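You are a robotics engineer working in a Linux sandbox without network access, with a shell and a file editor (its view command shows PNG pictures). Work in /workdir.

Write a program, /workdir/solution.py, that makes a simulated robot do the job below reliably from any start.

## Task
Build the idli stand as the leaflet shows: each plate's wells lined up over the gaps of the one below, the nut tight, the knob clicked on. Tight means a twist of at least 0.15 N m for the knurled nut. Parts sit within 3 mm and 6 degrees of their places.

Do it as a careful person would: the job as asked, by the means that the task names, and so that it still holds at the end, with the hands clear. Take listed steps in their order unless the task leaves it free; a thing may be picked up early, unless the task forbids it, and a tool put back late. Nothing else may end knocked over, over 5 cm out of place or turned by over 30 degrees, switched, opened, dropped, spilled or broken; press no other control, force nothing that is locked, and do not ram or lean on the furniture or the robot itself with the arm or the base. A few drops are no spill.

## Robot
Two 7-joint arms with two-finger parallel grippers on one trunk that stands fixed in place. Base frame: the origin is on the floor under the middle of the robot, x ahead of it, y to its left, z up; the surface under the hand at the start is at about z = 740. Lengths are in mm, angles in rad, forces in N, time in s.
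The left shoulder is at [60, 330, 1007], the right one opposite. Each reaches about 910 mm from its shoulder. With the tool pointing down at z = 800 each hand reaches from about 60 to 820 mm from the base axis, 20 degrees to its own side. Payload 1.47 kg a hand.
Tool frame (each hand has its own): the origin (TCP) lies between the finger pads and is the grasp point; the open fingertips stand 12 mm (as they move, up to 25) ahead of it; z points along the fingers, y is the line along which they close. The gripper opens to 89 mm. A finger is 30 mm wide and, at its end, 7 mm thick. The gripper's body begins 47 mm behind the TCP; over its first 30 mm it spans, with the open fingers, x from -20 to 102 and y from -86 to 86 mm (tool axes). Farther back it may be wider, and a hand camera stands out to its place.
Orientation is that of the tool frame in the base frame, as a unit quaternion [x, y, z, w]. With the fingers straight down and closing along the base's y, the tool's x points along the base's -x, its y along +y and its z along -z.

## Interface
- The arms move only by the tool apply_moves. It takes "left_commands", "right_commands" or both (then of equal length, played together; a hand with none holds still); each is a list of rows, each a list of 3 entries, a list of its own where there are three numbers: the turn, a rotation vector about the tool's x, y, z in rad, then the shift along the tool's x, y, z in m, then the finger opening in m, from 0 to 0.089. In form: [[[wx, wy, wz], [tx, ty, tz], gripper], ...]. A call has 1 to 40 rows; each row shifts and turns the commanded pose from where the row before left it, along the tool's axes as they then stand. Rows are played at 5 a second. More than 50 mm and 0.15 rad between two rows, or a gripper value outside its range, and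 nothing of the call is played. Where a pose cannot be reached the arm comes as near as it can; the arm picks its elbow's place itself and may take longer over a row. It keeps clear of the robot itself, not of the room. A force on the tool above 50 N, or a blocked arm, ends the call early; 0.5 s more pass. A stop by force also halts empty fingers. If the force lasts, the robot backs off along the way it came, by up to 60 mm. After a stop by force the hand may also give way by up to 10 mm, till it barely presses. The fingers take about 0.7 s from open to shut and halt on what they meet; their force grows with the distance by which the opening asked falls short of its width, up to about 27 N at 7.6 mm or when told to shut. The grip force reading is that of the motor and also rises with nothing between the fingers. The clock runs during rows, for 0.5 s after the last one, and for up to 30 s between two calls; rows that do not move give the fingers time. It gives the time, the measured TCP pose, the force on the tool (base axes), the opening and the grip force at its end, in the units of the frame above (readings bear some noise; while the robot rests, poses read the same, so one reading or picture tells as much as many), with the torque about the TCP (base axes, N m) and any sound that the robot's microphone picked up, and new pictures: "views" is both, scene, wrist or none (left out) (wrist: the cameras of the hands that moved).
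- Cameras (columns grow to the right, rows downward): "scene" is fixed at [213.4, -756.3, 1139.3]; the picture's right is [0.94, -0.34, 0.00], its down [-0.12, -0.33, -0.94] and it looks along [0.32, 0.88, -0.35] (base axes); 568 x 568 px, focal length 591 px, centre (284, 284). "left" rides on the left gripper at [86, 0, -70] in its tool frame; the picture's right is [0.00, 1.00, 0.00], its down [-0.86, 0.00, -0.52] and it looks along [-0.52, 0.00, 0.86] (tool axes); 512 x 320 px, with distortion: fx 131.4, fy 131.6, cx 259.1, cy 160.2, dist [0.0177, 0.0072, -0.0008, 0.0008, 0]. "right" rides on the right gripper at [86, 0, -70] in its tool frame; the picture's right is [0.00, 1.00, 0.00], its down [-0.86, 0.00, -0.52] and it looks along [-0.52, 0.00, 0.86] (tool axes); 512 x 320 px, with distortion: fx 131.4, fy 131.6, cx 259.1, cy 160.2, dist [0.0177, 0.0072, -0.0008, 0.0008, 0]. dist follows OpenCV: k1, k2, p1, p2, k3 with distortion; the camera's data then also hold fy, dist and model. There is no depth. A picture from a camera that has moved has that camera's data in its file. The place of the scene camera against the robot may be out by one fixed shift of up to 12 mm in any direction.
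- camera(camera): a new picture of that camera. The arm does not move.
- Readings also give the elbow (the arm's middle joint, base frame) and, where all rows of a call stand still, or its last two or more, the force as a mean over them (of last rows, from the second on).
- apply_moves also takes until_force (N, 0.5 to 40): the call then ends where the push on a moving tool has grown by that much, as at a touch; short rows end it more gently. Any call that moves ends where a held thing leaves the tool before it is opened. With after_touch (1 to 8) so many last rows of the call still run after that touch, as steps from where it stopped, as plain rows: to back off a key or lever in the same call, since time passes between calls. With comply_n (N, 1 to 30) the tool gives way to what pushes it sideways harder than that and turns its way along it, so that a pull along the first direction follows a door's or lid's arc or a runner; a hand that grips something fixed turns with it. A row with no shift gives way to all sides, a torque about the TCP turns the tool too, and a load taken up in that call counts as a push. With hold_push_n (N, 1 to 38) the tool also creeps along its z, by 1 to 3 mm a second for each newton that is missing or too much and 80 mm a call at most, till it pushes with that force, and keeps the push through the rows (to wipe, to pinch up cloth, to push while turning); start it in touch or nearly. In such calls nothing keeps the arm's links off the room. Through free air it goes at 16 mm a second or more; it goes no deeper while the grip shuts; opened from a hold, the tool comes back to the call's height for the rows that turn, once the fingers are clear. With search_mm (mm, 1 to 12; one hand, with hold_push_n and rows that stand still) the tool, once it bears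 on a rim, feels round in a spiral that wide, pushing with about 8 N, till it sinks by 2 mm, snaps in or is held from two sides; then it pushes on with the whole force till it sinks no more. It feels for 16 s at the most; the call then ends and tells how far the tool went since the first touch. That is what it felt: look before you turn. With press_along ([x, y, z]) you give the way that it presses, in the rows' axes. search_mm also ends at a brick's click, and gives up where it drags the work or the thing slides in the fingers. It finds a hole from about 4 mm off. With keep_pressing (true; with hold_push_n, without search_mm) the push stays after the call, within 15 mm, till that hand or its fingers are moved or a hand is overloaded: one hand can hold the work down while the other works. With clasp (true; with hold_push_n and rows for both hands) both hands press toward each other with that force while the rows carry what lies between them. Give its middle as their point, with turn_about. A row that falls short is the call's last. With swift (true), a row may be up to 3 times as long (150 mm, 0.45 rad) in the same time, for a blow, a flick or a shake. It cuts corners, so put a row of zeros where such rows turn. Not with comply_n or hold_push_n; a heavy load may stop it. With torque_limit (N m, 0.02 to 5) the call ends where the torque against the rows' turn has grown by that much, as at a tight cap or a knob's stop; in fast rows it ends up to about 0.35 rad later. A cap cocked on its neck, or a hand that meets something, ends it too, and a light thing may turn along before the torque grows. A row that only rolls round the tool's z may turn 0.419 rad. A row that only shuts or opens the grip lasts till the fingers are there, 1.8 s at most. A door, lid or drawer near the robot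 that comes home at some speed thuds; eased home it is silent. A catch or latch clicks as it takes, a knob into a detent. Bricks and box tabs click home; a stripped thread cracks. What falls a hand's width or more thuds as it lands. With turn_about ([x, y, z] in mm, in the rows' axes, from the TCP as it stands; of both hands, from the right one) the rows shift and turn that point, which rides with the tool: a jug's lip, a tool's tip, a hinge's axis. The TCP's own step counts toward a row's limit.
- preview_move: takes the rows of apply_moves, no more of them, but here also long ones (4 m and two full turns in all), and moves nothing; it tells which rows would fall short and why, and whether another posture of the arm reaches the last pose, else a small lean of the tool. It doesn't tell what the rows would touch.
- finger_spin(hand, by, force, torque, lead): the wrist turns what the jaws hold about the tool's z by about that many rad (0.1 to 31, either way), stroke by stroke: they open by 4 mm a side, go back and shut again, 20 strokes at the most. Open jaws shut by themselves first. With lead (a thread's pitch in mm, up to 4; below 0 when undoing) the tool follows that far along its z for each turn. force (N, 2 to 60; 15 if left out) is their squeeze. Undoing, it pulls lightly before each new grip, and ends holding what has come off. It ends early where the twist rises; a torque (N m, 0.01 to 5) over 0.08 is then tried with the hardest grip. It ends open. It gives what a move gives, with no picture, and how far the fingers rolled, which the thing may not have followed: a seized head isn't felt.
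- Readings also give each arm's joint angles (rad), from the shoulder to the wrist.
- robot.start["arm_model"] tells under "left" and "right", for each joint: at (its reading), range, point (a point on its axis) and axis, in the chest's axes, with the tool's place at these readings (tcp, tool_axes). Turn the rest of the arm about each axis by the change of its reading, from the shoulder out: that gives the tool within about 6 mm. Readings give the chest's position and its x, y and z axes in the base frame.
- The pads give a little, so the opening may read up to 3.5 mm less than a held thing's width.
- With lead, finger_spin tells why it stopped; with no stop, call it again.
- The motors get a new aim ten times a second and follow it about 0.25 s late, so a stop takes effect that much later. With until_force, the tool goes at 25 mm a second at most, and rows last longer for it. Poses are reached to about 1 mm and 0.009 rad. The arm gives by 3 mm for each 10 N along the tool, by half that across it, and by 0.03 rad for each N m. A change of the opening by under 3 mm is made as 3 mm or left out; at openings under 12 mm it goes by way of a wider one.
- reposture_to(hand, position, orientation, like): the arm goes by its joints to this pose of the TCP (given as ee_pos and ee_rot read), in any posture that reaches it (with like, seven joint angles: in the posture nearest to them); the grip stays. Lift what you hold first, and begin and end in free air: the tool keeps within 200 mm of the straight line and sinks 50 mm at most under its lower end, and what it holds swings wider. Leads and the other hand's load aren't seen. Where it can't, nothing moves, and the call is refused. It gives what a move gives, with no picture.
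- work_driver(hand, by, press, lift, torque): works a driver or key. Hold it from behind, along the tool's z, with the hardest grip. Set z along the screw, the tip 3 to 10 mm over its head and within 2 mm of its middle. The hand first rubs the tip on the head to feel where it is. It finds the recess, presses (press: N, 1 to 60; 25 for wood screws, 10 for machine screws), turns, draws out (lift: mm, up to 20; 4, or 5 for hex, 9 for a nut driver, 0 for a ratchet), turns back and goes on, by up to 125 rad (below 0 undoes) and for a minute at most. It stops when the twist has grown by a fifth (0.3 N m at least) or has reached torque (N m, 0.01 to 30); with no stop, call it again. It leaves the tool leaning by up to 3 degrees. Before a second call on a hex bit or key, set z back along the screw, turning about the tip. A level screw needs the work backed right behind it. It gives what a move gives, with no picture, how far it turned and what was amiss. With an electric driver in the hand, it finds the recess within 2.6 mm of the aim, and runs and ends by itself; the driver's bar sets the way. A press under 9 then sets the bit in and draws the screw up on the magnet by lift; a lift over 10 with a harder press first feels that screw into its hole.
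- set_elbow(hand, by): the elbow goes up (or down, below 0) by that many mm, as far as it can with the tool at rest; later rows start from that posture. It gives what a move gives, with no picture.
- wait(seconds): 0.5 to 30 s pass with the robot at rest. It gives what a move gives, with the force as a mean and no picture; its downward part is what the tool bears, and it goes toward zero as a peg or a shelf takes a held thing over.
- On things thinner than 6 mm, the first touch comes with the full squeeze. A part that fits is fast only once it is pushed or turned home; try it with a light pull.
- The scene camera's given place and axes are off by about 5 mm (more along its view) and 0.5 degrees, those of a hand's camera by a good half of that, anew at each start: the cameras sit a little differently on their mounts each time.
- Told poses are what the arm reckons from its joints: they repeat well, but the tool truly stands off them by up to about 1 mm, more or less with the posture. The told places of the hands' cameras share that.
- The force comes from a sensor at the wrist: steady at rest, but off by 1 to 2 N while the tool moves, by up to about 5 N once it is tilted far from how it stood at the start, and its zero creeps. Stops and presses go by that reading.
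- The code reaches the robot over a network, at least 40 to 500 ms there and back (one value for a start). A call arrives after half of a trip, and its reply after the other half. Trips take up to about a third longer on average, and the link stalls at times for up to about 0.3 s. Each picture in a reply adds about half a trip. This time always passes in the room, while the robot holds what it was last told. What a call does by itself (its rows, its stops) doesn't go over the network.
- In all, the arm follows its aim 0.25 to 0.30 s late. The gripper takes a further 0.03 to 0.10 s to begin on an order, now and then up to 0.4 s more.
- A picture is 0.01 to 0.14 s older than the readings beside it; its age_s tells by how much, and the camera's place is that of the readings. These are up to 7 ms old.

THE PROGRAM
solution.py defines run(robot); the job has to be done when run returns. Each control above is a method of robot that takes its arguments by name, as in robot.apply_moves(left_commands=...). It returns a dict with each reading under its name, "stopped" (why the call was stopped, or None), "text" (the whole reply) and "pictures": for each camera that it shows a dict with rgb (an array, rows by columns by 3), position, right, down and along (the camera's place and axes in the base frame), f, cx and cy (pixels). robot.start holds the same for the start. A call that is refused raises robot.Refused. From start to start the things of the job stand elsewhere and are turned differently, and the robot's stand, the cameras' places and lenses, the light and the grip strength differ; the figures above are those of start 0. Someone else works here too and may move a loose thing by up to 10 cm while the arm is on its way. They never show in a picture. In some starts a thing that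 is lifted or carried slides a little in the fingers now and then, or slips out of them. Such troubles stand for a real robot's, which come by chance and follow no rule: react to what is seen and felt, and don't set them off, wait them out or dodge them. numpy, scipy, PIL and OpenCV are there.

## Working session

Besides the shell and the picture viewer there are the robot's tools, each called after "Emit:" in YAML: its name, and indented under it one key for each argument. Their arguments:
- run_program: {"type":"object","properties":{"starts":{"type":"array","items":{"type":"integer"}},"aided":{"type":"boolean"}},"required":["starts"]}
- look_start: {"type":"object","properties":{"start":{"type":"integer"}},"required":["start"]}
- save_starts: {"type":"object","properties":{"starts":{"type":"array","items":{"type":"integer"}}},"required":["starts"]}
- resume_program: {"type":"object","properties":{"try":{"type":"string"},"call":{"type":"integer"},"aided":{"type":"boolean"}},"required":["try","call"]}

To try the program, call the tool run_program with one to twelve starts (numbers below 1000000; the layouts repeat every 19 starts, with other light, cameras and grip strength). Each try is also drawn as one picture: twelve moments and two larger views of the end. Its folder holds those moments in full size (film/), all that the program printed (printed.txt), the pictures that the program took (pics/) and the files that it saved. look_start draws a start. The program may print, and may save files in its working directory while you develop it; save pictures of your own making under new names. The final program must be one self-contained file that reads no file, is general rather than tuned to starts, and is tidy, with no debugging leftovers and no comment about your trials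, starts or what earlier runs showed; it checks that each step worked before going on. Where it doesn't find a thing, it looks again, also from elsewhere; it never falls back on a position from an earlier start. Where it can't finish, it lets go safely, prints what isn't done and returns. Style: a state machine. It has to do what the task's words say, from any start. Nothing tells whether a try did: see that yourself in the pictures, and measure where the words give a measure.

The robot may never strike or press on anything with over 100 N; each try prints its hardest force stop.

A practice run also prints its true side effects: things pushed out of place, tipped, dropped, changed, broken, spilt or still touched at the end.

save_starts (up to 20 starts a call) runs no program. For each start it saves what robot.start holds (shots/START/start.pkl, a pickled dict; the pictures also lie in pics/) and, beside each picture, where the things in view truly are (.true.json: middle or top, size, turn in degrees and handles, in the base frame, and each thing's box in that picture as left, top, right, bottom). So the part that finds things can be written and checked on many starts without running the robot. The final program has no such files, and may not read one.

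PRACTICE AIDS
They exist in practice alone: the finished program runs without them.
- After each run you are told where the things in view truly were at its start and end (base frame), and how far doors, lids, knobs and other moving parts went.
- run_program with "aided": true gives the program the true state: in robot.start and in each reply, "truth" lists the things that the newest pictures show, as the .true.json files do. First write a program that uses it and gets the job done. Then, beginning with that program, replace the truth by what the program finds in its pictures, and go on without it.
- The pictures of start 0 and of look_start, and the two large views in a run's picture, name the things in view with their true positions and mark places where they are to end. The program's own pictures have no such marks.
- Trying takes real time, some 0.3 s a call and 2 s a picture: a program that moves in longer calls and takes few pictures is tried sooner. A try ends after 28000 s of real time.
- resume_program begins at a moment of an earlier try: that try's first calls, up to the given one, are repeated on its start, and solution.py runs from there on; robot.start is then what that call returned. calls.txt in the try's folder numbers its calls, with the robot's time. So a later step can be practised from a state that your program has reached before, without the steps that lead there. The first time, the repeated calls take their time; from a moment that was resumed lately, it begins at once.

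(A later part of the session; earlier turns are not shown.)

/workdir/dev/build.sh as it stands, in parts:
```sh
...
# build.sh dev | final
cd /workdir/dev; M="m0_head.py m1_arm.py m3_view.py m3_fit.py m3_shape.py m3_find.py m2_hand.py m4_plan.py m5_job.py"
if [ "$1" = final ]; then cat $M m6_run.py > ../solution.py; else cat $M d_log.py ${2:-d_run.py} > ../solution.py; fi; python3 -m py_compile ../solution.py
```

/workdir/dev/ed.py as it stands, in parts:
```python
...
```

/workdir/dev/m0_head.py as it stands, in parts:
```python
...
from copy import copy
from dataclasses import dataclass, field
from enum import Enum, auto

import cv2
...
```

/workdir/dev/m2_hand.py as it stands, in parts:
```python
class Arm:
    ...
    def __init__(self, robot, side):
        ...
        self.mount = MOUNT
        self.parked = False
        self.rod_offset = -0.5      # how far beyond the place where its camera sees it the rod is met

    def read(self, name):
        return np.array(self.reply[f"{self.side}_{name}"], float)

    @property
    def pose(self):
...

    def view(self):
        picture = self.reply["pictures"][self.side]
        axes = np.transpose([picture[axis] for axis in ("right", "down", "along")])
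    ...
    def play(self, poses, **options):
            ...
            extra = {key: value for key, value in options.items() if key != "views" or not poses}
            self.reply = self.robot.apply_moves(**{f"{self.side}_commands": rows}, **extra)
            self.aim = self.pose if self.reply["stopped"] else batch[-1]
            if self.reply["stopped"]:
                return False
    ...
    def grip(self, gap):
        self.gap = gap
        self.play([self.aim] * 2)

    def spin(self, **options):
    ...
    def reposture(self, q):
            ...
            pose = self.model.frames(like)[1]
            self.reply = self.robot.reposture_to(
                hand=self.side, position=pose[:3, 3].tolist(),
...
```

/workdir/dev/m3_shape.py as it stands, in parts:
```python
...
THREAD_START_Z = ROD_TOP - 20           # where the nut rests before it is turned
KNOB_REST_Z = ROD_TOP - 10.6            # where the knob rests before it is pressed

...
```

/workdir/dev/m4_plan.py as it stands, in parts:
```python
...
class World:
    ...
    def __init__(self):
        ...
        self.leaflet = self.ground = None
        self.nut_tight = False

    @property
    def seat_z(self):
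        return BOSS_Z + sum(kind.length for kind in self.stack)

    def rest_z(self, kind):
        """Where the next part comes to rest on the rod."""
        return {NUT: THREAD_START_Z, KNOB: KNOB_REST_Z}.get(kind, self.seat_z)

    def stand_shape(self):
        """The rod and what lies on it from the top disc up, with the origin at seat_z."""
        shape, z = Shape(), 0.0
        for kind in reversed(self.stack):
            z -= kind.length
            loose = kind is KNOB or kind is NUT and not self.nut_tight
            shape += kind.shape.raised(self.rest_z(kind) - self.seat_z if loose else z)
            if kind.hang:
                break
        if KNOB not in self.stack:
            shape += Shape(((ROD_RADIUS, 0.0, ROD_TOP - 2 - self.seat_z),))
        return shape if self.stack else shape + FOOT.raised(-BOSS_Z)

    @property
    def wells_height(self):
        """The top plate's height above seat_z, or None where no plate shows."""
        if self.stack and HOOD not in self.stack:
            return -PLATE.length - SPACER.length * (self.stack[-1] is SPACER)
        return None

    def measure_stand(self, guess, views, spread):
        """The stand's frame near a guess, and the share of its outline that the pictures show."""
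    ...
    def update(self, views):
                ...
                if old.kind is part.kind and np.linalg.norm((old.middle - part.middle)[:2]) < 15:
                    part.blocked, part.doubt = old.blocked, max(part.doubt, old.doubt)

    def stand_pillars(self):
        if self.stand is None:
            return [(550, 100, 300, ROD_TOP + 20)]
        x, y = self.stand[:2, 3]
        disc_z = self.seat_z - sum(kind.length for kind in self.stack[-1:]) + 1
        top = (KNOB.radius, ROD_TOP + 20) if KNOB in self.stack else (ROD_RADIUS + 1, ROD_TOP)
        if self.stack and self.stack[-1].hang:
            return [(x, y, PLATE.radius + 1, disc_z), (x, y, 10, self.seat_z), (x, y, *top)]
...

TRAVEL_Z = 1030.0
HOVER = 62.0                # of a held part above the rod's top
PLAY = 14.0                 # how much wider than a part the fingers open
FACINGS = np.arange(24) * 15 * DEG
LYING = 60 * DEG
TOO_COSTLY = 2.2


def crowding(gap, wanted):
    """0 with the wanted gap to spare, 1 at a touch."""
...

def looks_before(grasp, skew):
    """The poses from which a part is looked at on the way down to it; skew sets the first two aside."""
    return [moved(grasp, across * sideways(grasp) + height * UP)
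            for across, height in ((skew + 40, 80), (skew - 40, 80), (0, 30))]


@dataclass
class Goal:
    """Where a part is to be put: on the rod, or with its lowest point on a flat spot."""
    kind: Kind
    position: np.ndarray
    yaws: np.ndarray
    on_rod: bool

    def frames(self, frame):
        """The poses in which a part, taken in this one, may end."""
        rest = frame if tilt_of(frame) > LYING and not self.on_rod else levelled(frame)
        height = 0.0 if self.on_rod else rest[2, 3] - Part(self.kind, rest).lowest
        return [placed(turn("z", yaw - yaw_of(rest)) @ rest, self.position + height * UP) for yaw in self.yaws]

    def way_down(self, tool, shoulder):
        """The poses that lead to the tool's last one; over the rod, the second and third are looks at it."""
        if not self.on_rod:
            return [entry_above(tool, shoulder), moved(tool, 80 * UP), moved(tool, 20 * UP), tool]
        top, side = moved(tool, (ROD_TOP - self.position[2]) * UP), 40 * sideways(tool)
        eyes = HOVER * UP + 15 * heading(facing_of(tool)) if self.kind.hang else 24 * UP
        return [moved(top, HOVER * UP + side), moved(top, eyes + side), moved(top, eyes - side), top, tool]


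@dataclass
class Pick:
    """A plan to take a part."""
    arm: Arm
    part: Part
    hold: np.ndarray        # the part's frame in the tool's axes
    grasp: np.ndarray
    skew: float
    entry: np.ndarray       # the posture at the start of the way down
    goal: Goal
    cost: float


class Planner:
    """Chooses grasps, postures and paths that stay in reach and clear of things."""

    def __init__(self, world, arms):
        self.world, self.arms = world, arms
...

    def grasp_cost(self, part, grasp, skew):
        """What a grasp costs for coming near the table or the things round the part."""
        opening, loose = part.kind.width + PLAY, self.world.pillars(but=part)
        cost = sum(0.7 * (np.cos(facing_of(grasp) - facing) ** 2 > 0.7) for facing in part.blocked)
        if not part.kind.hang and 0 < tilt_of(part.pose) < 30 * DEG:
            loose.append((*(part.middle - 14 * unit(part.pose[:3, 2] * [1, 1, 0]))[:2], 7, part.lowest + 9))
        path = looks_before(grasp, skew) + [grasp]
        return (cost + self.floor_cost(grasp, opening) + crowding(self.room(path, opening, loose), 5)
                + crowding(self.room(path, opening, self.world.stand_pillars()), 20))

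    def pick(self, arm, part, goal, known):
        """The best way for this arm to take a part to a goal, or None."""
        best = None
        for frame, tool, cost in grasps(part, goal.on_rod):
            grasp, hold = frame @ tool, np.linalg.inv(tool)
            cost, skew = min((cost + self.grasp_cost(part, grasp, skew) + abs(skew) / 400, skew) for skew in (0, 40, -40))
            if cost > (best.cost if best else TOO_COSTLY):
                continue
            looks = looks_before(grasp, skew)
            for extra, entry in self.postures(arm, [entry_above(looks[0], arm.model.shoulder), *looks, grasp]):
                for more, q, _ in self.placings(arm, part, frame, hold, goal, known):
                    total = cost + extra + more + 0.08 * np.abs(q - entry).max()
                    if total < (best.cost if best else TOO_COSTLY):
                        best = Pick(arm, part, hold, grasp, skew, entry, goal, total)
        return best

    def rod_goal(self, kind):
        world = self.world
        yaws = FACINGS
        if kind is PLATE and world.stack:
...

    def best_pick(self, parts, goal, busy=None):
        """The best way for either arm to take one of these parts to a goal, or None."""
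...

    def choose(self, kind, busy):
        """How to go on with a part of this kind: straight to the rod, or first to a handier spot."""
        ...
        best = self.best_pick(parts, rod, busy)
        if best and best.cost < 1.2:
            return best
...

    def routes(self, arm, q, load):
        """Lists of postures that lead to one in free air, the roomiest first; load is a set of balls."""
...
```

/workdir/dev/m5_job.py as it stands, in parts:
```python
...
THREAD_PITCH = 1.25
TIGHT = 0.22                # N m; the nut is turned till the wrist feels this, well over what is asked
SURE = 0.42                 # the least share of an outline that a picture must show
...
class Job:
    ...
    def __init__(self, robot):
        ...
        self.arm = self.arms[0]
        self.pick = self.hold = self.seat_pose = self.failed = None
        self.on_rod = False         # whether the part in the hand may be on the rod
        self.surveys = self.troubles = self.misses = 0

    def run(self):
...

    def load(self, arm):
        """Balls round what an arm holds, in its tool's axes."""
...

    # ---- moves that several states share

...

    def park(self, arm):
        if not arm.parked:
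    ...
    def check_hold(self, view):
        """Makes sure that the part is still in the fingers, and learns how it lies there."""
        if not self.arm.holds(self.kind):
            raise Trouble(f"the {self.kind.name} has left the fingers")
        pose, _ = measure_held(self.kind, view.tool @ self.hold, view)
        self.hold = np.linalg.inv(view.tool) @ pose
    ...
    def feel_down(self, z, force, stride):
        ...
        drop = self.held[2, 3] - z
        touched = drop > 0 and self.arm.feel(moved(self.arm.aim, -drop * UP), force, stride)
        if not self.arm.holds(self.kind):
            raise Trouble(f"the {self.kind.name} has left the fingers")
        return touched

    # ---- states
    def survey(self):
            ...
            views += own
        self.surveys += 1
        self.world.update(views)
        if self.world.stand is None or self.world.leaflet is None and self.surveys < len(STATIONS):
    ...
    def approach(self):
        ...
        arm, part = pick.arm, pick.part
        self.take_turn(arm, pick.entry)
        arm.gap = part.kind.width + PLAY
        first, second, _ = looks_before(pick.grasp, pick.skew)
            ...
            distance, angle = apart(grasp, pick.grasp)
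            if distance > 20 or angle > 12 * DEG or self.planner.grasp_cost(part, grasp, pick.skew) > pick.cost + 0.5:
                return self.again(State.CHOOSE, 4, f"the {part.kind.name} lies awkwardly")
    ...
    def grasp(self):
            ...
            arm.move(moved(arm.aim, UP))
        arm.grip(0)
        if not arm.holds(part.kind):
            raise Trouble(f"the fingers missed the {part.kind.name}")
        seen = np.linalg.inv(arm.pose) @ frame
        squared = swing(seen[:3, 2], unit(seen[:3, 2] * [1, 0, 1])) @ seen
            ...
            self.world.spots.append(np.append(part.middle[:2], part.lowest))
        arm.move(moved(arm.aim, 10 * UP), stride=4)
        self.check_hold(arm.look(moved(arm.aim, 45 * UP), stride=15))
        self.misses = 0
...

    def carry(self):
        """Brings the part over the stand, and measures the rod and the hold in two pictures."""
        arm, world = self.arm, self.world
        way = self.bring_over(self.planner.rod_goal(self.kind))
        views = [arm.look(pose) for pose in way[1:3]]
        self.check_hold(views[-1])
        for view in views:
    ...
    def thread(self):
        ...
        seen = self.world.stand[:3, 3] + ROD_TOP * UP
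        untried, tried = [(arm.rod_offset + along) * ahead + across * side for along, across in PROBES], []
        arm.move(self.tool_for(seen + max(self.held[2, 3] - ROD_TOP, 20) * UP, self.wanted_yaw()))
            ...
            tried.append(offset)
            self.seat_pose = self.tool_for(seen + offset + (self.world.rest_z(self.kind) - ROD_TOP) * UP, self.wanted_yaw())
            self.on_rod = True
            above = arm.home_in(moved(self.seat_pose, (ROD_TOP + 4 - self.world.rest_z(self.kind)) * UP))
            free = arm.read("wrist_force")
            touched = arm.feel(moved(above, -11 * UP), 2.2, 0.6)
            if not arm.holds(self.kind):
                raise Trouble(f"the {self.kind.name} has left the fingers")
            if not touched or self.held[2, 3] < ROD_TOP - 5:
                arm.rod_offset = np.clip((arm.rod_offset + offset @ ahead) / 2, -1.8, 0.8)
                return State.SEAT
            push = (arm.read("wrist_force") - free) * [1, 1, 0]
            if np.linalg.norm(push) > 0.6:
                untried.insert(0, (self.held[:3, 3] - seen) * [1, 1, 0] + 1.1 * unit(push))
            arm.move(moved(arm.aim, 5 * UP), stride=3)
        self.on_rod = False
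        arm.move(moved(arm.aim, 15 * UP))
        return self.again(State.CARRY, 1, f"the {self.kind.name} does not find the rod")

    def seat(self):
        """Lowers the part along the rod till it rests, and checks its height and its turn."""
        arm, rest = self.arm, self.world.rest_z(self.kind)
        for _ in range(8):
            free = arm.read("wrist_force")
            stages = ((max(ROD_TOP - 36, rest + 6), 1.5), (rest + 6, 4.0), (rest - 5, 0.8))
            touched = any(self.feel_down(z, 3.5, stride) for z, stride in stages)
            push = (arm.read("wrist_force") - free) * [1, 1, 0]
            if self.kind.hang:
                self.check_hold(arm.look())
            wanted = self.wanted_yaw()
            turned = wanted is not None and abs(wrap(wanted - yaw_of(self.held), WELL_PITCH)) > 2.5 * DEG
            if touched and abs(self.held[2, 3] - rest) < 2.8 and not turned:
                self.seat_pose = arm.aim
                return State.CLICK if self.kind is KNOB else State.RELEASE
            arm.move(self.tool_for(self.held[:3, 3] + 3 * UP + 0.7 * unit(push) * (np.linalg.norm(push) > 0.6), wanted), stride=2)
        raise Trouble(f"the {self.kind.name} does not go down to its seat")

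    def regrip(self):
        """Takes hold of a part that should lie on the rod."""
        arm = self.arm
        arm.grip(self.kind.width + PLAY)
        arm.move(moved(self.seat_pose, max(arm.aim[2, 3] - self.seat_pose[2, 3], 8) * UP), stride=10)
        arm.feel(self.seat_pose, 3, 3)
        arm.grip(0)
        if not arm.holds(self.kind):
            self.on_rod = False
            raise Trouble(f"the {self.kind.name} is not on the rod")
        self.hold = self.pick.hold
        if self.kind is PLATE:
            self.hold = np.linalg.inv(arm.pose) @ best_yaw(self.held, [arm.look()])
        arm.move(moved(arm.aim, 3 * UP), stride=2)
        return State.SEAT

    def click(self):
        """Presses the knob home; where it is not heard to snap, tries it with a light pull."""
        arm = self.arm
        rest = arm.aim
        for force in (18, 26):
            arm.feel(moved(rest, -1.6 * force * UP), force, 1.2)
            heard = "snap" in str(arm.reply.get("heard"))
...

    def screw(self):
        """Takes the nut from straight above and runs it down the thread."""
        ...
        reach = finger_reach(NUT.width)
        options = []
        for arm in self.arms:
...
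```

View /tmp/m.png

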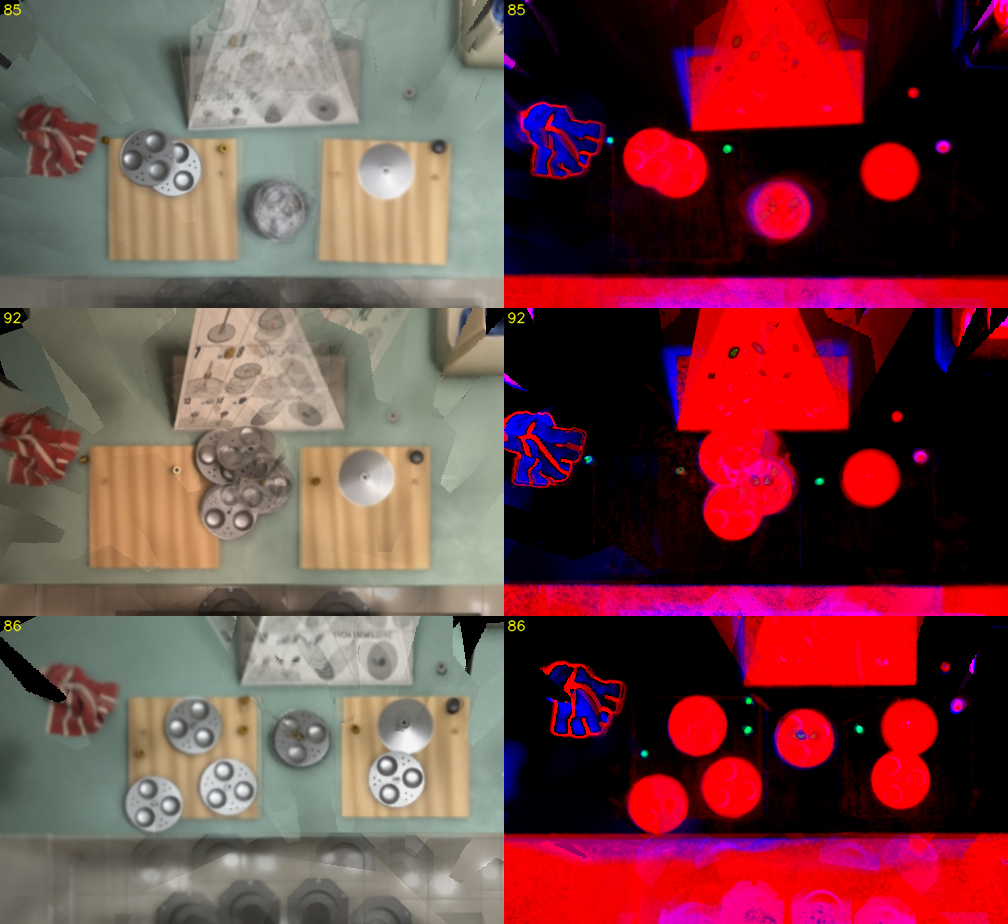

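```bash
cd /workdir/dev; mkdir -p v18; cp m*.py d_run.py v18/; python3 - <<'EOF'
from ed import *
# ---------------- Arm
f='m2_hand.py'
sub(f,'''        self.parked = False
        self.rod_offset''','''        self.parked = False
        self.load = None            # the kind of part that it holds
        self.heard = ""
        self.rod_offset''')
sub(f,'''    def view(self):
''','''    def note(self, reply, aim):
        """Takes in the reply to a move, and makes sure that a held part is still there."""
        self.reply = reply
        self.aim = self.pose if reply["stopped"] else aim
        self.heard += str(reply.get("heard") or "")
        if self.load and not self.holds(self.load):
            lost, self.load = self.load, None
            raise Trouble(f"the {lost.name} has left the fingers")

    def view(self):
''')
sub(f,'''            self.reply = self.robot.apply_moves(**{f"{self.side}_commands": rows}, **extra)
            self.aim = self.pose if self.reply["stopped"] else batch[-1]
''','''            self.note(self.robot.apply_moves(**{f"{self.side}_commands": rows}, **extra), batch[-1])
''')
sub(f,'''        self.gap = gap
        self.play([self.aim] * 2)
''','''        self.gap, self.load = gap, None
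        self.play([self.aim] * 2)

    def take(self, kind):
        """Shuts the fingers on a part."""
        self.grip(0)
        if not self.holds(kind):
            raise Trouble(f"the fingers missed the {kind.name}")
        self.load = kind
''')
between(f,'''            self.reply = self.robot.reposture_to(''',None,'''            self.parked = False
            self.note(self.robot.reposture_to(
                hand=self.side, position=pose[:3, 3].tolist(),
                orientation=Rotation.from_matrix(pose[:3, :3]).as_quat().tolist(), like=like.tolist()), pose)
            if self.reply["stopped"]:
                raise Trouble(f"the {self.side} arm was stopped: {self.reply['stopped']}")
''')
EOF
grep -n "cloth" /workdir/shots/0/pics/*.true.json | head -3; python3 - <<'EOF'
import json,glob
for f in glob.glob('/workdir/shots/16/pics/*.true.json'):
    d=json.load(open(f)); d=d if isinstance(d,list) else d.get('things',d)
    print(f,[(t['name'],t.get('size')) for t in d if 'idli plate' not in t['name'] and 'spacer' not in t['name']])
EOF
```

```text
/workdir/shots/16/pics/000_scene.true.json [('idli stand foot', [116.0, 116.0, 184.0]), ('drip hood', [142.0, 142.0, 20.0]), ('knurled nut', [28.0, 28.0, 12.0]), ('black lifting knob', [34.0, 34.0, 31.0]), ('hood board', [325.0, 310.0, 18.0]), ('plate board', [325.0, 310.0, 18.0])]
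/workdir/shots/16/pics/000_right.true.json [('idli stand foot', [116.0, 116.0, 184.0]), ('drip hood', [142.0, 142.0, 20.0]), ('knurled nut', [28.0, 28.0, 12.0]), ('black lifting knob', [34.0, 34.0, 31.0]), ('hood board', [325.0, 310.0, 18.0]), ('plate board', [325.0, 310.0, 18.0])]
/workdir/shots/16/pics/000_left.true.json [('idli stand foot', [116.0, 116.0, 184.0]), ('drip hood', [142.0, 142.0, 20.0]), ('knurled nut', [28.0, 28.0, 12.0]), ('black lifting knob', [34.0, 34.0, 31.0]), ('hood board', [325.0, 310.0, 18.0]), ('plate board', [325.0, 310.0, 18.0])]
```

```bash
cd /workdir/dev; python3 - <<'EOF'
from ed import *
f='m4_plan.py'
between(f,'TRAVEL_Z = 1030.0','def crowding','''TRAVEL_Z = 1030.0
PLAY = 14.0                 # how much wider than a part the fingers open
LIFT = 55.0                 # how high a part is carried, so that a fall is short
FACINGS = np.arange(24) * 15 * DEG
LYING = 60 * DEG
TOO_COSTLY = 3.0


''')
between(f,'def looks_before','@dataclass\nclass Goal','''def looks_before(grasp, skew):
    """The poses from which a part is looked at on the way down to it; skew sets the first two aside.

    Where the camera is over the fingers, the hand also stands back, to see past them."""
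    back = -100 * grasp[:3, 2] * [1, 1, 0] * (grasp[2, 0] > 0)
    return [moved(grasp, (skew + across) * sideways(grasp) + back + 80 * UP) for across in (40, -40)] + [
        moved(grasp, 30 * UP)]


def between(keys, counts):
    """So many even steps from each pose or point to the next."""
    return np.concatenate([blend(a, b, count) if np.ndim(a) == 2 else np.linspace(a, b, count + 1)[1:]
                           for a, b, count in zip(keys, keys[1:], counts)])


''')
between(f,'    def way_down','@dataclass\nclass Pick','''    def way_down(self, tool, coming_from):
        """The poses that lead to the tool's last one; over the rod, the first two are looks at it."""
        if not self.on_rod:
            return [moved(tool, height * UP) for height in (LIFT, 35, 20, 0)]
        top = moved(tool, (ROD_TOP - self.position[2]) * UP)
        eyes = 62 * UP + 15 * heading(facing_of(tool)) if self.kind.hang else 28 * UP
        aside = sideways(tool) * np.copysign(60, sideways(tool) @ (coming_from - self.position))
        return [moved(top, eyes + aside), moved(top, eyes), top, tool]


''')
between(f,'@dataclass\nclass Pick','    def grasp_cost','''@dataclass
class Pick:
    """A plan to take a part."""
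    arm: Arm
    part: Part
    hold: np.ndarray        # the part's frame in the tool's axes
    grasp: np.ndarray
    skew: float
    postures: tuple         # at the start and at the end of the way down
    goal: Goal
    cost: float


@dataclass
class Carry:
    """A plan to bring a held part to a goal."""
    cost: float
    keys: list
    way_down: list


class Planner:
    """Chooses grasps, postures and paths that stay in reach and clear of things."""

    def __init__(self, world, arms):
        self.world, self.arms = world, arms
        self.columns = [(*arm.model.shoulder[:2], 70, arm.model.shoulder[2] + 60) for arm in arms]

    def room(self, poses, balls, pillars):
        """The least gap between things and balls that ride on the tool, for each path."""
        return self.world.clearance(apply(np.array(poses), balls[:, :3]), balls[:, 3], pillars + self.columns).min(-1)

    def floor_cost(self, tool, balls):
        points = apply(tool, balls[:, :3])
        under = points[:, 2] - balls[:, 3] - self.world.ground.at(self.world.ground.floor, points)
        return crowding(under, np.where(balls[:, 3] < 10, 2, 10)).max()

    def efforts(self, arm, starts, paths):
        """What it costs an arm to follow tool paths from postures, and the postures in which it ends."""
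        track, miss = arm.model.follow(np.array(starts), np.array(paths))
        strain, links = arm.model.strain(track), arm.model.link_balls(track)
        gap = np.minimum(self.world.clearance(links, 65, self.world.stand_pillars()), links[..., 2].min(-1) - 830)
        costs = strain.max(1) + 0.3 * strain.mean(1) + crowding(gap.min(1), 25)
        return np.where((miss < 0.004) & (costs < 1.4), costs, np.inf), track[:, -1]

    def postures(self, arm, path):
        """The ways for an arm to follow a path: (cost, first posture, last posture)."""
        ends = arm.model.postures(path[-1], 3)
        if not ends:
            return []
        keys = [path[-1], *path[::-1]]
        back = between(keys, [int(apart(a, b)[0] / 90) + 1 for a, b in zip(keys, keys[1:])])
        return [way for way in zip(*self.efforts(arm, ends, [back] * len(ends)), ends) if way[0] < np.inf]

    def placings(self, arm, part, frame, hold, goal, known):
        """The tool poses in which a held part can end at a goal: (pose, cost of crowding, ways down)."""
        found = []
        for end in goal.frames(frame):
            tool = end @ np.linalg.inv(hold)
            key = (arm.side, *np.rint(tool[:3, :3] * 50).flat, *np.rint(tool[:3, 3]))
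            if key not in known:
                path, balls = goal.way_down(tool, goal.position)[1:], gripper_balls(part.kind.width + PLAY / 2)
                cost = (self.floor_cost(tool, balls) + crowding(self.room(path, balls, self.world.pillars(but=part)), 8)
                        + crowding(self.room(path, balls, self.world.stand_pillars()), 2 if goal.on_rod else 15))
                known[key] = cost, self.postures(arm, path) if cost < 1 else []
            if known[key][1]:
                found.append((tool, *known[key]))
        return found

    def hazard(self, part, points):
        """How bad a fall from each of some points would be: high, on to other things or by the table's edge."""
        world = self.world
        below = (points * [1, 1, 0] + TABLE_Z * UP)[..., None, :]
        gap = world.clearance(below, part.kind.radius, world.pillars(but=part) + world.stand_pillars())
        brink = world.front_x + 70 * (not part.kind.hang) - points[..., 0]
        return (0.3 + np.clip(1 - gap / 30, 0, 2) + np.clip(brink / 30, 0, 3)) * (points[..., 2] - TABLE_Z) / 100

    def tracks(self, part, start, goal):
        """The safest level lines for a part's middle: (risk, bend, end).  For the rod they end beside the stand."""
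        stand, near = np.append(self.world.stand[:2, 3], start[2]), part.kind.radius + PLATE.radius + 12
        ends = [np.append(goal.position[:2], start[2])]
        if goal.on_rod:
            ends = stand + np.vstack([ring(near + more, 0, 16) for more in (6, 50, 95)])
        found = []
        for end in ends:
            aside, high = unit(np.cross(UP, end - start)), (ROD_TOP + 50 - start[2]) * UP
            onward = [end + high, stand + high] if goal.on_rod else [end, end]
            lines = np.array([between([start, start, (start + end) / 2 + bend * aside, end, *onward], [1, 6, 6, 2, 6])
                              for bend in (0, 60, -60, 130, -130, 210, -210)])
            lengths = np.linalg.norm(np.diff(lines, axis=1), axis=2)
            risks = (self.hazard(part, (lines[:, 1:] + lines[:, :-1]) / 2) * lengths).sum(1) / 1500
            passing = np.linalg.norm(lines[:, :13] - stand, axis=2).min(1)
            risks[passing < min(near, np.linalg.norm(start - stand) - 2)] = np.inf
            found += [(risks[i], lines[i, 6], end) for i in np.argsort(risks)[:1 if goal.on_rod else 4]]
        return sorted((track for track in found if track[0] < np.inf), key=lambda track: track[0])[:12]

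    def carry(self, arm, q, part, tool, hold, goal, known):
        """The best way to a goal for a part that is held in this posture and pose, or None."""
        kind, pillars = part.kind, self.world.pillars(but=part) + self.world.stand_pillars()
        middle = hold @ shift(0, 0, kind.length / 2)
        rim = apply(hold, ring(kind.radius - 10, (kind.length - kind.hang) / 2, 16))
        balls = np.vstack([gripper_balls(kind.width), np.column_stack([rim, np.full(16, 18 if kind is KNOB else 12)])])
        placings = sorted(self.placings(arm, part, tool @ hold, hold, goal, known), key=lambda placing: (
            placing[1] + min(cost + 0.15 * np.abs(first - q).max() for cost, first, _ in placing[2])))[:8]
        for higher in (0, 45):
            start, plans = moved(tool @ middle, higher * UP), []
            for (risk, bend, foot), (last, cost, _) in product(self.tracks(part, start[:3, 3], goal), placings):
                way, end = goal.way_down(last, foot), last @ middle
                frames = [start, placed(blend(start, end, 2)[0], bend), placed(end, foot),
                          placed(end, np.append(foot[:2], (way[0] @ middle)[2, 3]))]
                plans.append(Carry(risk + cost + 0.05 * apart(tool, last)[1], list(frames @ np.linalg.inv(middle)), way))
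            if not plans:
                continue
            paths = np.array([between([tool, *plan.keys, *plan.way_down], [1, 5, 5, 3, 3, 1, 1, 2]) for plan in plans])
            spare = min(12, max(self.room([tool], balls, pillars), 1))
            costs = (np.array([plan.cost for plan in plans]) + self.efforts(arm, [q] * len(paths), paths)[0]
                     + 2 * crowding(self.room(paths[:, 1:17], balls, pillars), spare))
            if costs.min() < TOO_COSTLY - 1:
                return replace(plans[costs.argmin()], cost=costs.min())
        return None

''')
between(f,'    def grasp_cost','    def rod_goal','''    def grasp_cost(self, part, grasp, skew):
        """What a grasp costs for coming near the table or the things round the part."""
        balls, loose = gripper_balls(part.kind.width + PLAY), self.world.pillars(but=part)
        cost = sum(0.7 * (np.cos(facing_of(grasp) - facing) ** 2 > 0.7) for facing in part.blocked)
        if not part.kind.hang and 0 < tilt_of(part.pose) < 30 * DEG:
            loose.append((*(part.middle - 14 * unit(part.pose[:3, 2] * [1, 1, 0]))[:2], 7, part.lowest + 9))
        path = looks_before(grasp, skew) + [grasp]
        return (cost + self.floor_cost(grasp, balls) + crowding(self.room(path, balls, loose), 5)
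                + crowding(self.room(path, balls, self.world.stand_pillars()), 20))

    def picks(self, arm, part, goal, known):
        """The better ways for this arm to take a part, each with a guess at the cost of placing it."""
        found, bound = [], TOO_COSTLY
        for frame, tool, style in grasps(part, goal.on_rod):
            grasp, hold = frame @ tool, np.linalg.inv(tool)
            cost, skew = min((style + self.grasp_cost(part, grasp, skew) + abs(skew) / 400, skew) for skew in (0, 40, -40))
            if cost > bound:
                continue
            looks = looks_before(grasp, skew)
            for effort, *postures in self.postures(arm, [entry_above(looks[0], arm.model.shoulder), *looks, grasp]):
                guess = min((crowded + more + 0.15 * np.abs(first - postures[1]).max()
                             for _, crowded, ways in self.placings(arm, part, frame, hold, goal, known)
                             for more, first, _ in ways), default=np.inf)
                if cost + effort + guess < bound:
                    found.append((guess, Pick(arm, part, hold, grasp, skew, postures, goal, cost + effort)))
                    bound = min(bound, cost + effort + guess + 0.5)
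        return found

''')
between(f,'    def best_pick','    def choose','''    def best_pick(self, parts, goal, busy):
        """The best way for either arm to take one of these parts to a goal, or None."""
        known, guesses, best = {}, [], (np.inf, None)
        for part in parts:
            risk = min((track[0] for track in self.tracks(part, part.middle + LIFT * UP, goal)), default=1.0)
            for arm in self.arms:
                if np.linalg.norm(part.middle - arm.model.shoulder) < 950:
                    dislike = part.doubt + 0.1 * (arm is not busy) + 0.3 * tilt_of(part.pose)
                    guesses += [(pick.cost + guess + risk + dislike, dislike, pick)
                                for guess, pick in self.picks(arm, part, goal, known)]
        for n, (guess, dislike, pick) in enumerate(sorted(guesses, key=lambda entry: entry[0])[:30]):
            if guess > best[0] or n > 5 and guess > best[0] - 0.3:
                break
            lifted = moved(pick.grasp, self.world.way_out(pick.part) + LIFT * UP)
            carry = self.carry(pick.arm, pick.postures[1], pick.part, lifted, pick.hold, goal, known)
            if carry and pick.cost + carry.cost + dislike < best[0]:
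                best = pick.cost + carry.cost + dislike, replace(pick, cost=pick.cost + carry.cost)
        return best[1]

''')
sub(f,'best and best.cost < 1.2','best and best.cost < 1.9')
between(f,'    def routes',None,'''    def routes(self, arm, q):
        """Lists of postures that lead an empty hand to one in free air, the roomiest first."""
        model, start = arm.model, arm.joints
        pillars, middle, rated = self.world.pillars() + self.world.stand_pillars(), (start + q) / 2, []
        for via in (middle, middle - [0, 0.25, 0, 0, 0, 0, 0], middle - [0, 0.5, 0, 0.3, 0, 0, 0],
                    np.array([middle[0], -0.4, middle[2], 1.9, 0, 1.5, middle[6]])):
            line = np.vstack([np.linspace(start, via, 14), np.linspace(via, q, 14)])
            tool = model.frames(line)[1]
            gap = min(self.room(tool, gripper_balls(arm.opening), pillars), tool[:, 2, 3].min() - 870,
                      self.world.clearance(model.link_balls(line), 65, pillars).min())
            rated.append((min(gap, 25), [q] if via is middle else [via, q]))
        return [route for gap, route in sorted(rated, key=lambda pair: -pair[0]) if gap > 0]
''')
sub(f,'''        self.nut_tight = False

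''','''        self.front_x = np.inf       # nothing lay nearer to the table's front edge
        self.nut_tight = False

''')
sub(f,'''                    part.blocked, part.doubt = old.blocked, max(part.doubt, old.doubt)
''','''                    part.blocked, part.doubt = old.blocked, max(part.doubt, old.doubt)
        if not before:
            self.front_x = min((part.middle[0] for part in self.parts if part.kind.hang), default=MAP_X[0])

    def way_out(self, part):
        """The level shift that takes a part out from under or over the stack."""
        out = (part.middle - self.stand[:3, 3]) * [1, 1, 0]
        return unit(out) * max(part.kind.radius + PLATE.radius + 6 - np.linalg.norm(out), 0)
''')
sub('m0_head.py','from dataclasses import dataclass, field\nfrom enum import Enum, auto\n','from dataclasses import dataclass, field, replace\nfrom enum import Enum, auto\nfrom itertools import product\n')
EOF
cat > t_plan.py <<'EOF'
exec(open('t_lib.py').read())
class R: pass
def setup(s):
    L=loadrun(15,s); r=R(); r.start=pickle.load(open(f'/workdir/shots/{s}/start.pkl','rb')); arms=[Arm(r,h) for h in SIDES]
    w=World(); w.update(allviews(L)); return w,Planner(w,arms),arms,alltruth(L)
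if __name__=='__main__':
  ims=[];lab=[]
  for s in map(int,sys.argv[1:]):
    w,pl,arms,T=setup(s); t0=time.time(); busy=arms[0]; out=''
    im=np.full((330,560,3),255,np.uint8); px=lambda p:(int(280-(p[1]-w.stand[1,3])/2),int(200-(p[0]-w.stand[0,3])/2))
    for p in w.parts:
        t=min([t for t in T if t['name'] in KN],key=lambda t:np.linalg.norm(np.array(t['centre'])-p.middle))
        if t['tilt']==0: p.pose=placed(levelled(p.pose),np.append(p.pose[:2,3],t['centre'][2]-(p.kind.length-p.kind.hang)/2))
        cv2.circle(im,px(p.middle),int(p.kind.radius/2),(150,150,150),1)
    cv2.circle(im,px(w.stand[:3,3]),35,(0,0,0),1)
    while len(w.stack)<13:
        k=STEPS[len(w.stack)]; p=pl.choose(k,busy)
        if not p: out+=f' NONE {k.name}'; break
        c=pl.carry(p.arm,p.postures[1],p.part,moved(p.grasp,w.way_out(p.part)+LIFT*UP),p.hold,p.goal,{})
        pts=[px((k_@p.hold)[:3,3]) for k_ in c.keys+c.way_down]; col=(255,0,0) if k.hang else (0,140,0)
        cv2.polylines(im,[np.array(pts[:3])],False,col,1); cv2.polylines(im,[np.array(pts[3:])],False,(0,0,255),1); cv2.circle(im,pts[2],3,col,-1)
        cv2.putText(im,str(len(w.stack)),pts[0],0,0.4,(0,0,0))
        out+=f' {k.name[0]}{p.arm.side[0].upper()}{p.cost:.1f}'+('^' if c.keys[0][2,3]>p.grasp[2,3]+LIFT+5 else ''); busy=p.arm; w.parts.remove(p.part)
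        if k.hang: w.spots.append(np.append(p.part.middle[:2],p.part.lowest))
        if not p.goal.on_rod:
            w.parts.append(Part(k,c.way_down[-1]@p.hold)); out+='*'
            if out.count('*')>6: break
            continue
        if k is PLATE: w.stand=placed(turn('z',yaw_of(c.way_down[-1]@p.hold)),w.stand[:3,3])
        w.stack.append(k)
    print(s,s%19,out,'%.0fs'%(time.time()-t0),flush=True); ims.append(im); lab.append(s%19)
  mont(ims,2,os.environ.get('O','/tmp/m.png'),labels=lab)
EOF
ls /workdir/runs | grep 015 | tr '\n' ' '; (O=/tmp/m2.png python3 t_plan.py 24 25 > /tmp/o2 2>&1 &) ; python3 t_plan.py 22 29; sleep 5; cat /tmp/o2
```

```text
015_start22 015_start24 015_start25 015_start27 015_start28 015_start29 015_start30 015_start31 015_start33 015_start35 015_start36 015_start37 22 3  pL0.7 sL0.4 pL0.7 sL0.4 pL0.7 sL0.4 pL0.7 sR0.5 pR0.8 sR1.9* sR0.5 hR0.6 nR0.4 kR0.5 22s
29 10  pL0.6 sL0.4 pL0.6 sL0.4 pL0.7 sL0.5 pL0.7 sR0.4 pR0.7 sR0.5 hR0.7 nR0.2* nR0.4 kR0.4 24s
24 5  pL0.6 sL0.4 pL0.7 sL0.4 pL0.7 sL0.4 pL0.7 sL0.5 pL0.9 sR0.5 hR0.6 nR0.5 kR0.5 30s
```

```bash
cat /tmp/o2
```

```text
24 5  pL0.6 sL0.4 pL0.7 sL0.4 pL0.7 sL0.4 pL0.7 sL0.5 pL0.9 sR0.5 hR0.6 nR0.5 kR0.5 30s
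```

View /tmp/m.png

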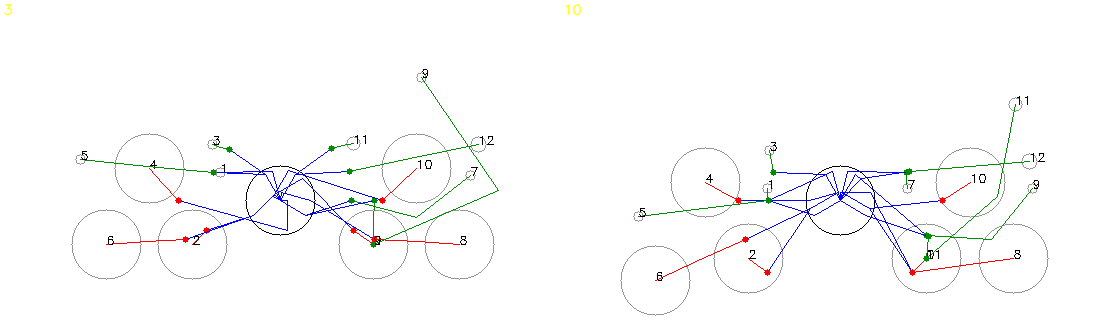

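```bash
cd /workdir/dev; cat /tmp/o2; python3 - <<'EOF'
from ed import *
f='m4_plan.py'
sub(f,'''                plans.append(Carry(risk + cost + 0.05 * apart(tool, last)[1], list(frames @ np.linalg.inv(middle)), way))
''','''                keys = list(frames @ np.linalg.inv(middle))
                plans.append(Carry(risk + cost + 0.05 * apart(tool, last)[1] + apart(keys[-1], way[0])[0] / 600, keys, way))
''')
f='m5_job.py'
sub(f,'''        self.on_rod = False         # whether the part in the hand may be on the rod
''','')
between(f,'    def load(self, arm)','    def park','''    @property
    def on_rod(self):
        """Whether the part that is or just was in the hand stands over the rod's axis."""
        return self.hold is not None and np.linalg.norm((self.held - self.world.stand)[:2, 3]) < 8

    # ---- moves that several states share

    def rise(self, arm):
        """Takes an empty hand out from among the things, up to travelling height."""
        if arm.aim[2, 3] < ROD_TOP + 50:
            arm.move(arm.aim @ shift(0, 0, -40), stride=12)
        stand = self.world.stand
        if stand is not None and np.linalg.norm((arm.aim - stand)[:2, 3]) < 220 and arm.aim[2, 3] < ROD_TOP + 75:
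            arm.move(moved(arm.aim, (ROD_TOP + 80 - arm.aim[2, 3]) * UP))
        if arm.aim[2, 3] < ROD_TOP + 75:
            arm.move(entry_above(arm.aim, arm.model.shoulder))

    def travel(self, arm, q):
        self.rise(arm)
        for route in self.planner.routes(arm, q):
            try:
                for posture in route:
                    arm.reposture(posture)
                return
            except self.robot.Refused:
                continue
        raise Trouble(f"the {arm.side} arm finds no free way")

''')
sub(f,'''        """Makes sure that the part is still in the fingers, and learns how it lies there."""
        if not self.arm.holds(self.kind):
            raise Trouble(f"the {self.kind.name} has left the fingers")
''','''        """Learns how the part lies in the fingers."""
''')
sub(f,'''        touched = drop > 0 and self.arm.feel(moved(self.arm.aim, -drop * UP), force, stride)
        if not self.arm.holds(self.kind):
            raise Trouble(f"the {self.kind.name} has left the fingers")
        return touched
''','''        return drop > 0 and self.arm.feel(moved(self.arm.aim, -drop * UP), force, stride)

    def bring_over(self, goals):
        """Carries the part to the start of its way down to the first goal that it can reach; gives that way."""
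        arm = self.arm
        for goal in goals:
            carry = self.planner.carry(arm, arm.joints, self.pick.part, arm.aim, self.hold, goal, {})
            if carry:
                arm.move(*carry.keys, stride=22)
                return carry.way_down
        raise Trouble(f"the {self.kind.name} cannot be brought to its place as it is held")
''')
sub(f,'''        self.surveys += 1
''','''        self.surveys, self.failed = self.surveys + 1, None
''')
sub(f,'''        self.take_turn(arm, pick.entry)
''','''        planned = self.planner.grasp_cost(part, pick.grasp, pick.skew)
        self.take_turn(arm, pick.postures[0])
''')
sub(f,'> pick.cost + 0.5:','> planned + 0.7:')
sub(f,'''        arm.grip(0)
        if not arm.holds(part.kind):
            raise Trouble(f"the fingers missed the {part.kind.name}")
''','''        arm.take(part.kind)
''')
between(f,'''        arm.move(moved(arm.aim, 10 * UP), stride=4)
''','''    def carry(self):''','''        start, out = arm.aim, self.world.way_out(part)
        arm.move(moved(start, 4 * UP), moved(start, out + 10 * UP), stride=4)
        self.check_hold(arm.look(moved(start, out + LIFT * UP), stride=15))
        self.misses = 0
        return State.CARRY if self.pick.goal.on_rod else State.SET_DOWN

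''')
sub(f,'''        way = self.bring_over(self.planner.rod_goal(self.kind))
        views = [arm.look(pose) for pose in way[1:3]]
''','''        goal = self.planner.rod_goal(self.kind)
        way = goal.way_down(self.tool_for(goal.position), arm.aim[:3, 3]) if self.on_rod else self.bring_over([goal])
        views = [arm.look(pose) for pose in way[:2]]
''')
sub(f,'''            self.on_rod = True
            above''','''            above''')
sub(f,'''            if not arm.holds(self.kind):
                raise Trouble(f"the {self.kind.name} has left the fingers")
            if not touched or''','''            if not touched or''')
sub(f,'''            free = arm.read("wrist_force")
            touched = arm.feel(moved(above''','''            self.free_force = arm.read("wrist_force")
            touched = arm.feel(moved(above''')
sub(f,'''            push = (arm.read("wrist_force") - free) * [1, 1, 0]
            if np.linalg.norm(push) > 0.6:
                untried.insert(0, (self.held[:3, 3] - seen) * [1, 1, 0] + 1.1 * unit(push))
''','''            if np.linalg.norm(self.side_force) > 0.6:
                untried.insert(0, (self.held[:3, 3] - seen) * [1, 1, 0] + 1.1 * unit(self.side_force))
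''')
sub(f,'''        self.on_rod = False
        arm.move(moved(arm.aim, 15 * UP))
''','''        arm.move(moved(arm.aim, 15 * UP))
''')
sub(f,'self.pick = self.hold = self.seat_pose = self.failed = None','self.pick = self.hold = self.seat_pose = self.free_force = self.failed = None')
sub(f,'''    # ---- moves that several''','''    @property
    def side_force(self):
        return (self.arm.read("wrist_force") - self.free_force) * [1, 1, 0]

    # ---- moves that several''')
between(f,'    def seat(self)','    def screw','''    def seat(self):
        """Lowers the part along the rod till it rests, and checks its height and its turn."""
        arm, rest = self.arm, self.world.rest_z(self.kind)
        for n in range(10):
            stages = ((max(ROD_TOP - 36, rest + 6), 1.5), (rest + 6, 4.0), (rest - 5, 0.8))
            touched = any(self.feel_down(z, 3.5 + 0.25 * n, stride) for z, stride in stages)
            if self.kind.hang:
                self.check_hold(arm.look())
            wanted, height = self.wanted_yaw(), self.held[2, 3] - rest
            turned = wanted is not None and abs(wrap(wanted - yaw_of(self.held), WELL_PITCH)) > 2.5 * DEG
            if touched and abs(height) < 2.8 and not turned:
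                self.seat_pose = arm.aim
                return State.CLICK if self.kind is KNOB else State.RELEASE
            arm.move(self.tool_for(self.held[:3, 3] + 3 * UP, wanted), stride=2)
            if np.linalg.norm(self.side_force) > 0.7:
                arm.move(moved(arm.aim, np.clip(self.side_force, -1.5, 1.5) + 0.5 * unit(self.side_force)))
            if touched and height > 0:
                self.ease_down(5.5 + 0.4 * n, 1.3 + 0.1 * n)
        raise Trouble(f"the {self.kind.name} does not go down to its seat")

    def ease_down(self, depth, width):
        """Circles under a light push, so that a part that has caught on the rod slips on."""
        middle, turns = self.arm.aim, np.linspace(0, 1, 28)
        self.arm.play([moved(middle, width * np.sin(np.pi * t) * heading(8 * np.pi * t) - depth * min(6 * t, 1) * UP)
                       for t in turns])
        self.arm.move(moved(middle, min(self.arm.pose[2, 3] + 1 - middle[2, 3], 0) * UP), stride=2)

    def regrip(self):
        """Feels whether a part that has left the fingers lies on the rod, and takes it again."""
        arm, self.hold = self.arm, self.pick.hold
        arm.move(moved(self.seat_pose, max(arm.aim[2, 3] - self.seat_pose[2, 3], 8) * UP), stride=10)
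        for height in sorted({0, max(SHOULDER_Z - self.world.rest_z(self.kind), 0)}, reverse=True):
            arm.feel(moved(self.seat_pose, height * UP), 3, 3)
            arm.grip(0)
            if arm.holds(self.kind):
                arm.load = self.kind
                if self.kind is PLATE:
                    self.hold = np.linalg.inv(arm.pose) @ best_yaw(self.held, [arm.look()])
                arm.move(moved(arm.aim, 3 * UP), stride=2)
                return State.SEAT
            arm.grip(self.kind.width + PLAY)
        self.hold = None
        raise Trouble(f"the {self.kind.name} is not on the rod")

    def click(self):
        """Presses the knob till it is heard to snap; failing that, tries it with a pull."""
        arm = self.arm
        rest = arm.aim
        for force in (24, 30, 36):
            if "snap" in arm.heard:
                break
            arm.feel(moved(rest, -1.6 * force * UP), force, 1.0)
            arm.play(arm.steps([rest], 4))
        if "snap" not in arm.heard:
            arm.play(arm.steps([moved(rest, 6 * UP)], 1.0) + [moved(rest, 6 * UP)] * 3)
            fast = arm.read("wrist_force")[2] - self.free_force[2] < -3
            arm.play(arm.steps([rest], 2))
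            if not fast:
                raise Trouble("the knob does not click on")
        return State.RELEASE

    def release(self):
        """Lets go, backs off and checks the stack in a picture."""
        arm, world, wanted, hold = self.arm, self.world, self.wanted_yaw(), self.hold
        guess = turn("z", yaw_of(self.held) if self.kind is PLATE else yaw_of(world.stand))
        guess[:2, 3] = self.held[:2, 3]
        arm.grip(self.kind.width + PLAY)
        self.hold, world.stand = None, guess
        world.stack.append(self.kind)
        view = arm.look(arm.aim @ shift(0, 0, -12), arm.aim @ shift(0, 0, -60), stride=12)
        stand, shown = world.measure_stand(guess, [view], 1.5)
        if self.kind is PLATE and shown > SURE:
            if wanted is not None and abs(wrap(yaw_of(stand) - wanted, WELL_PITCH)) > 4 * DEG:
                world.stack.pop()
                world.stand, self.hold = placed(turn("z", wanted - WELL_PITCH / 2), guess[:3, 3]), hold
                return self.again(State.REGRIP, 3, "the plate keeps turning out of line")
            world.stand = placed(stand, guess[:3, 3])
        self.troubles = self.misses = 0
        if shown < SURE - 0.1:
            raise Trouble("the stack does not look as it should")
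        return State.CHOOSE

''')
sub(f,'''        options = []
        for arm in self.arms:
            for facing in FACINGS:
                tool = placed(hand_pose(facing, 0), world.stand[:3, 3] + (THREAD_START_Z + 3 + reach) * UP)
                path = [moved(tool, 70 * UP), tool]
                cost = crowding(self.planner.room(path, NUT.width + PLAY, []), 20) + 0.1 * (arm is not self.arm)
                options += [(cost + extra + 0.05 * abs(q[6]), arm, q, tool) for extra, q in self.planner.postures(arm, path)]
''','''        options, balls = [], gripper_balls(NUT.width + PLAY)
        for arm, facing in product(self.arms, FACINGS):
            tool = placed(hand_pose(facing, 0), world.stand[:3, 3] + (THREAD_START_Z + 3 + reach) * UP)
            path = [moved(tool, 70 * UP), tool]
            cost = crowding(self.planner.room(path, balls, []), 20) + 0.1 * (arm is not self.arm)
            options += [(cost + effort + 0.05 * abs(q[6]), arm, q, tool)
                        for effort, q, _ in self.planner.postures(arm, path)]
''')
between(f,'''        for push in (2, 4, 6, 8, 8):''',None,'''        twists = [0.0, 0.0]
        for push in (3, 4, 5, 6, 8, 8, 8):
            arm.move(start)
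            free = arm.read("moment")[2]
            arm.take(NUT)
            for angle in np.arange(1, 10) * 0.12:
                turned = start @ turn("z", angle)
                if not arm.play([turned @ shift(0, 0, min(push + 5 * angle, 9))] * 4):
                    break
                twists.append(arm.read("moment")[2] - free)
                world.nut_tight = min(twists[-2:]) > TIGHT
                if world.nut_tight:
                    break
            arm.play([turned])
            arm.grip(NUT.width + PLAY)
            if world.nut_tight:
                self.troubles = 0
                return State.CHOOSE
        raise Trouble("the nut does not get tight")

    def set_down(self):
        """Puts the part in the hand on a free spot, from where it can be taken better."""
        arm, part, world = self.arm, self.pick.part, self.world
        goals = [] if self.pick.goal.on_rod else [self.pick.goal]
        home = Goal(part.kind, np.append(part.middle[:2], part.lowest) + world.way_out(part), FACINGS, False)
        way = self.bring_over(goals + self.planner.spot_goals(part) + [home])
        arm.move(*way[:-1], stride=20)
        arm.feel(moved(way[-1], -12 * UP), 2.5, 1.5)
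        world.parts.append(Part(part.kind, self.held))
        self.let_go()
        return State.SURVEY if self.failed else State.CHOOSE

    def recover(self):
        """After a trouble: finds a part on the rod again, or frees the hand and looks anew."""
        arm, on_rod = self.arm, self.on_rod
        self.misses = 0
        if arm.load and self.hold is not None:
            if on_rod:
                arm.move(moved(arm.aim, max(ROD_TOP + 30 - self.held[2, 3], 0) * UP), stride=4)
            return State.SET_DOWN
        if self.failed in (State.APPROACH, State.GRASP) and self.hold is None:
            self.pick.part.blocked.append(facing_of(self.pick.grasp))
        self.let_go()
        return State.REGRIP if on_rod and self.failed in (State.THREAD, State.SEAT, State.CLICK) else State.SURVEY

    def finish(self):
        """Lets go, takes the hands away and tells what is not done."""
        steps = [self.set_down] if self.arm.load and self.hold is not None and not self.on_rod else []
        steps += [self.let_go] + [partial(self.park, arm) for arm in sorted(self.arms, key=lambda arm: arm is not self.arm)]
        for step in steps:
            try:
                step()
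            except (Trouble, self.robot.Refused) as trouble:
                print(f"finish: {trouble}")
        missing = [f"{kind.name} (step {n})" for n, kind in enumerate(STEPS, 1) if n > len(self.world.stack)]
        if NUT in self.world.stack and not self.world.nut_tight:
            missing.insert(0, "tightening the nut")
        print("Not done: " + ", ".join(missing) if missing else "The idli stand is built.")

    def let_go(self):
        self.hold = None
        if self.arm.gap == 0:
            self.arm.grip(min(max(self.arm.opening, self.kind.width) + PLAY, 89))
''')
sub(f,'TIGHT = 0.22 ','TIGHT = 0.20 ')
sub(f,'''        self.seat_pose = self.tool_for(seen + offset''','''        self.seat_pose = self.tool_for(seen + offset''') if False else None
sub(f,'''        untried, tried = [(arm.rod_offset''','''        self.seat_pose = self.tool_for(self.world.stand[:3, 3] + self.world.rest_z(self.kind) * UP, self.wanted_yaw())
        self.free_force, arm.heard = arm.read("wrist_force"), ""
        untried, tried = [(arm.rod_offset''')
sub('m3_shape.py','''KNOB_REST_Z =''','''SHOULDER_Z = ROD_TOP - 31               # where the rod gets thicker, and a part may catch
KNOB_REST_Z =''')
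sub('m0_head.py','from itertools import product','from functools import partial\nfrom itertools import product')
EOF
python3 t_tight.py 18
```

```text
24 5  pL0.6 sL0.4 pL0.7 sL0.4 pL0.7 sL0.4 pL0.7 sL0.5 pL0.9 sR0.5 hR0.6 nR0.5 kR0.5 30s
25 6  pL0.7 sL0.4 pL0.7 sL0.4 pL0.7 sL0.4 pL0.7 sL0.4 pL0.7 sL0.5 hL0.6 nR0.5 kR0.4 26s
77 S15/929.3 S15/926.8 S7/925.7! (0) 0 15 21 17 22 20 23 15 (0)
81 S15/928.5 S15/927.0 S7/926.2! (-2) -2 10 11 14 21 11 (-2)
82 S15/929.2 S15/926.8 S8/925.4! (1) 0 14 20 22 19 20 19 21 19 19 10 (0) (1) 0 -9 26 11 (2)
84 S15/930.5 S15/927.5 S7/926.1! (1) 8 22 19 20 24 12 (1)
87 S15/929.2 S15/926.2 S8/925.8! (-1) 7 13 11 12 16 15 14 14 28 8 (-1)
88 S15/929.2 S15/926.5 S7/925.2! (2) 3 16 20 22 23 25 12 (2)
89 S15/929.9 S15/928.1 S8/927.9! (1) 4 12 14 13 12 14 17 15 16 28 26 (0)
```

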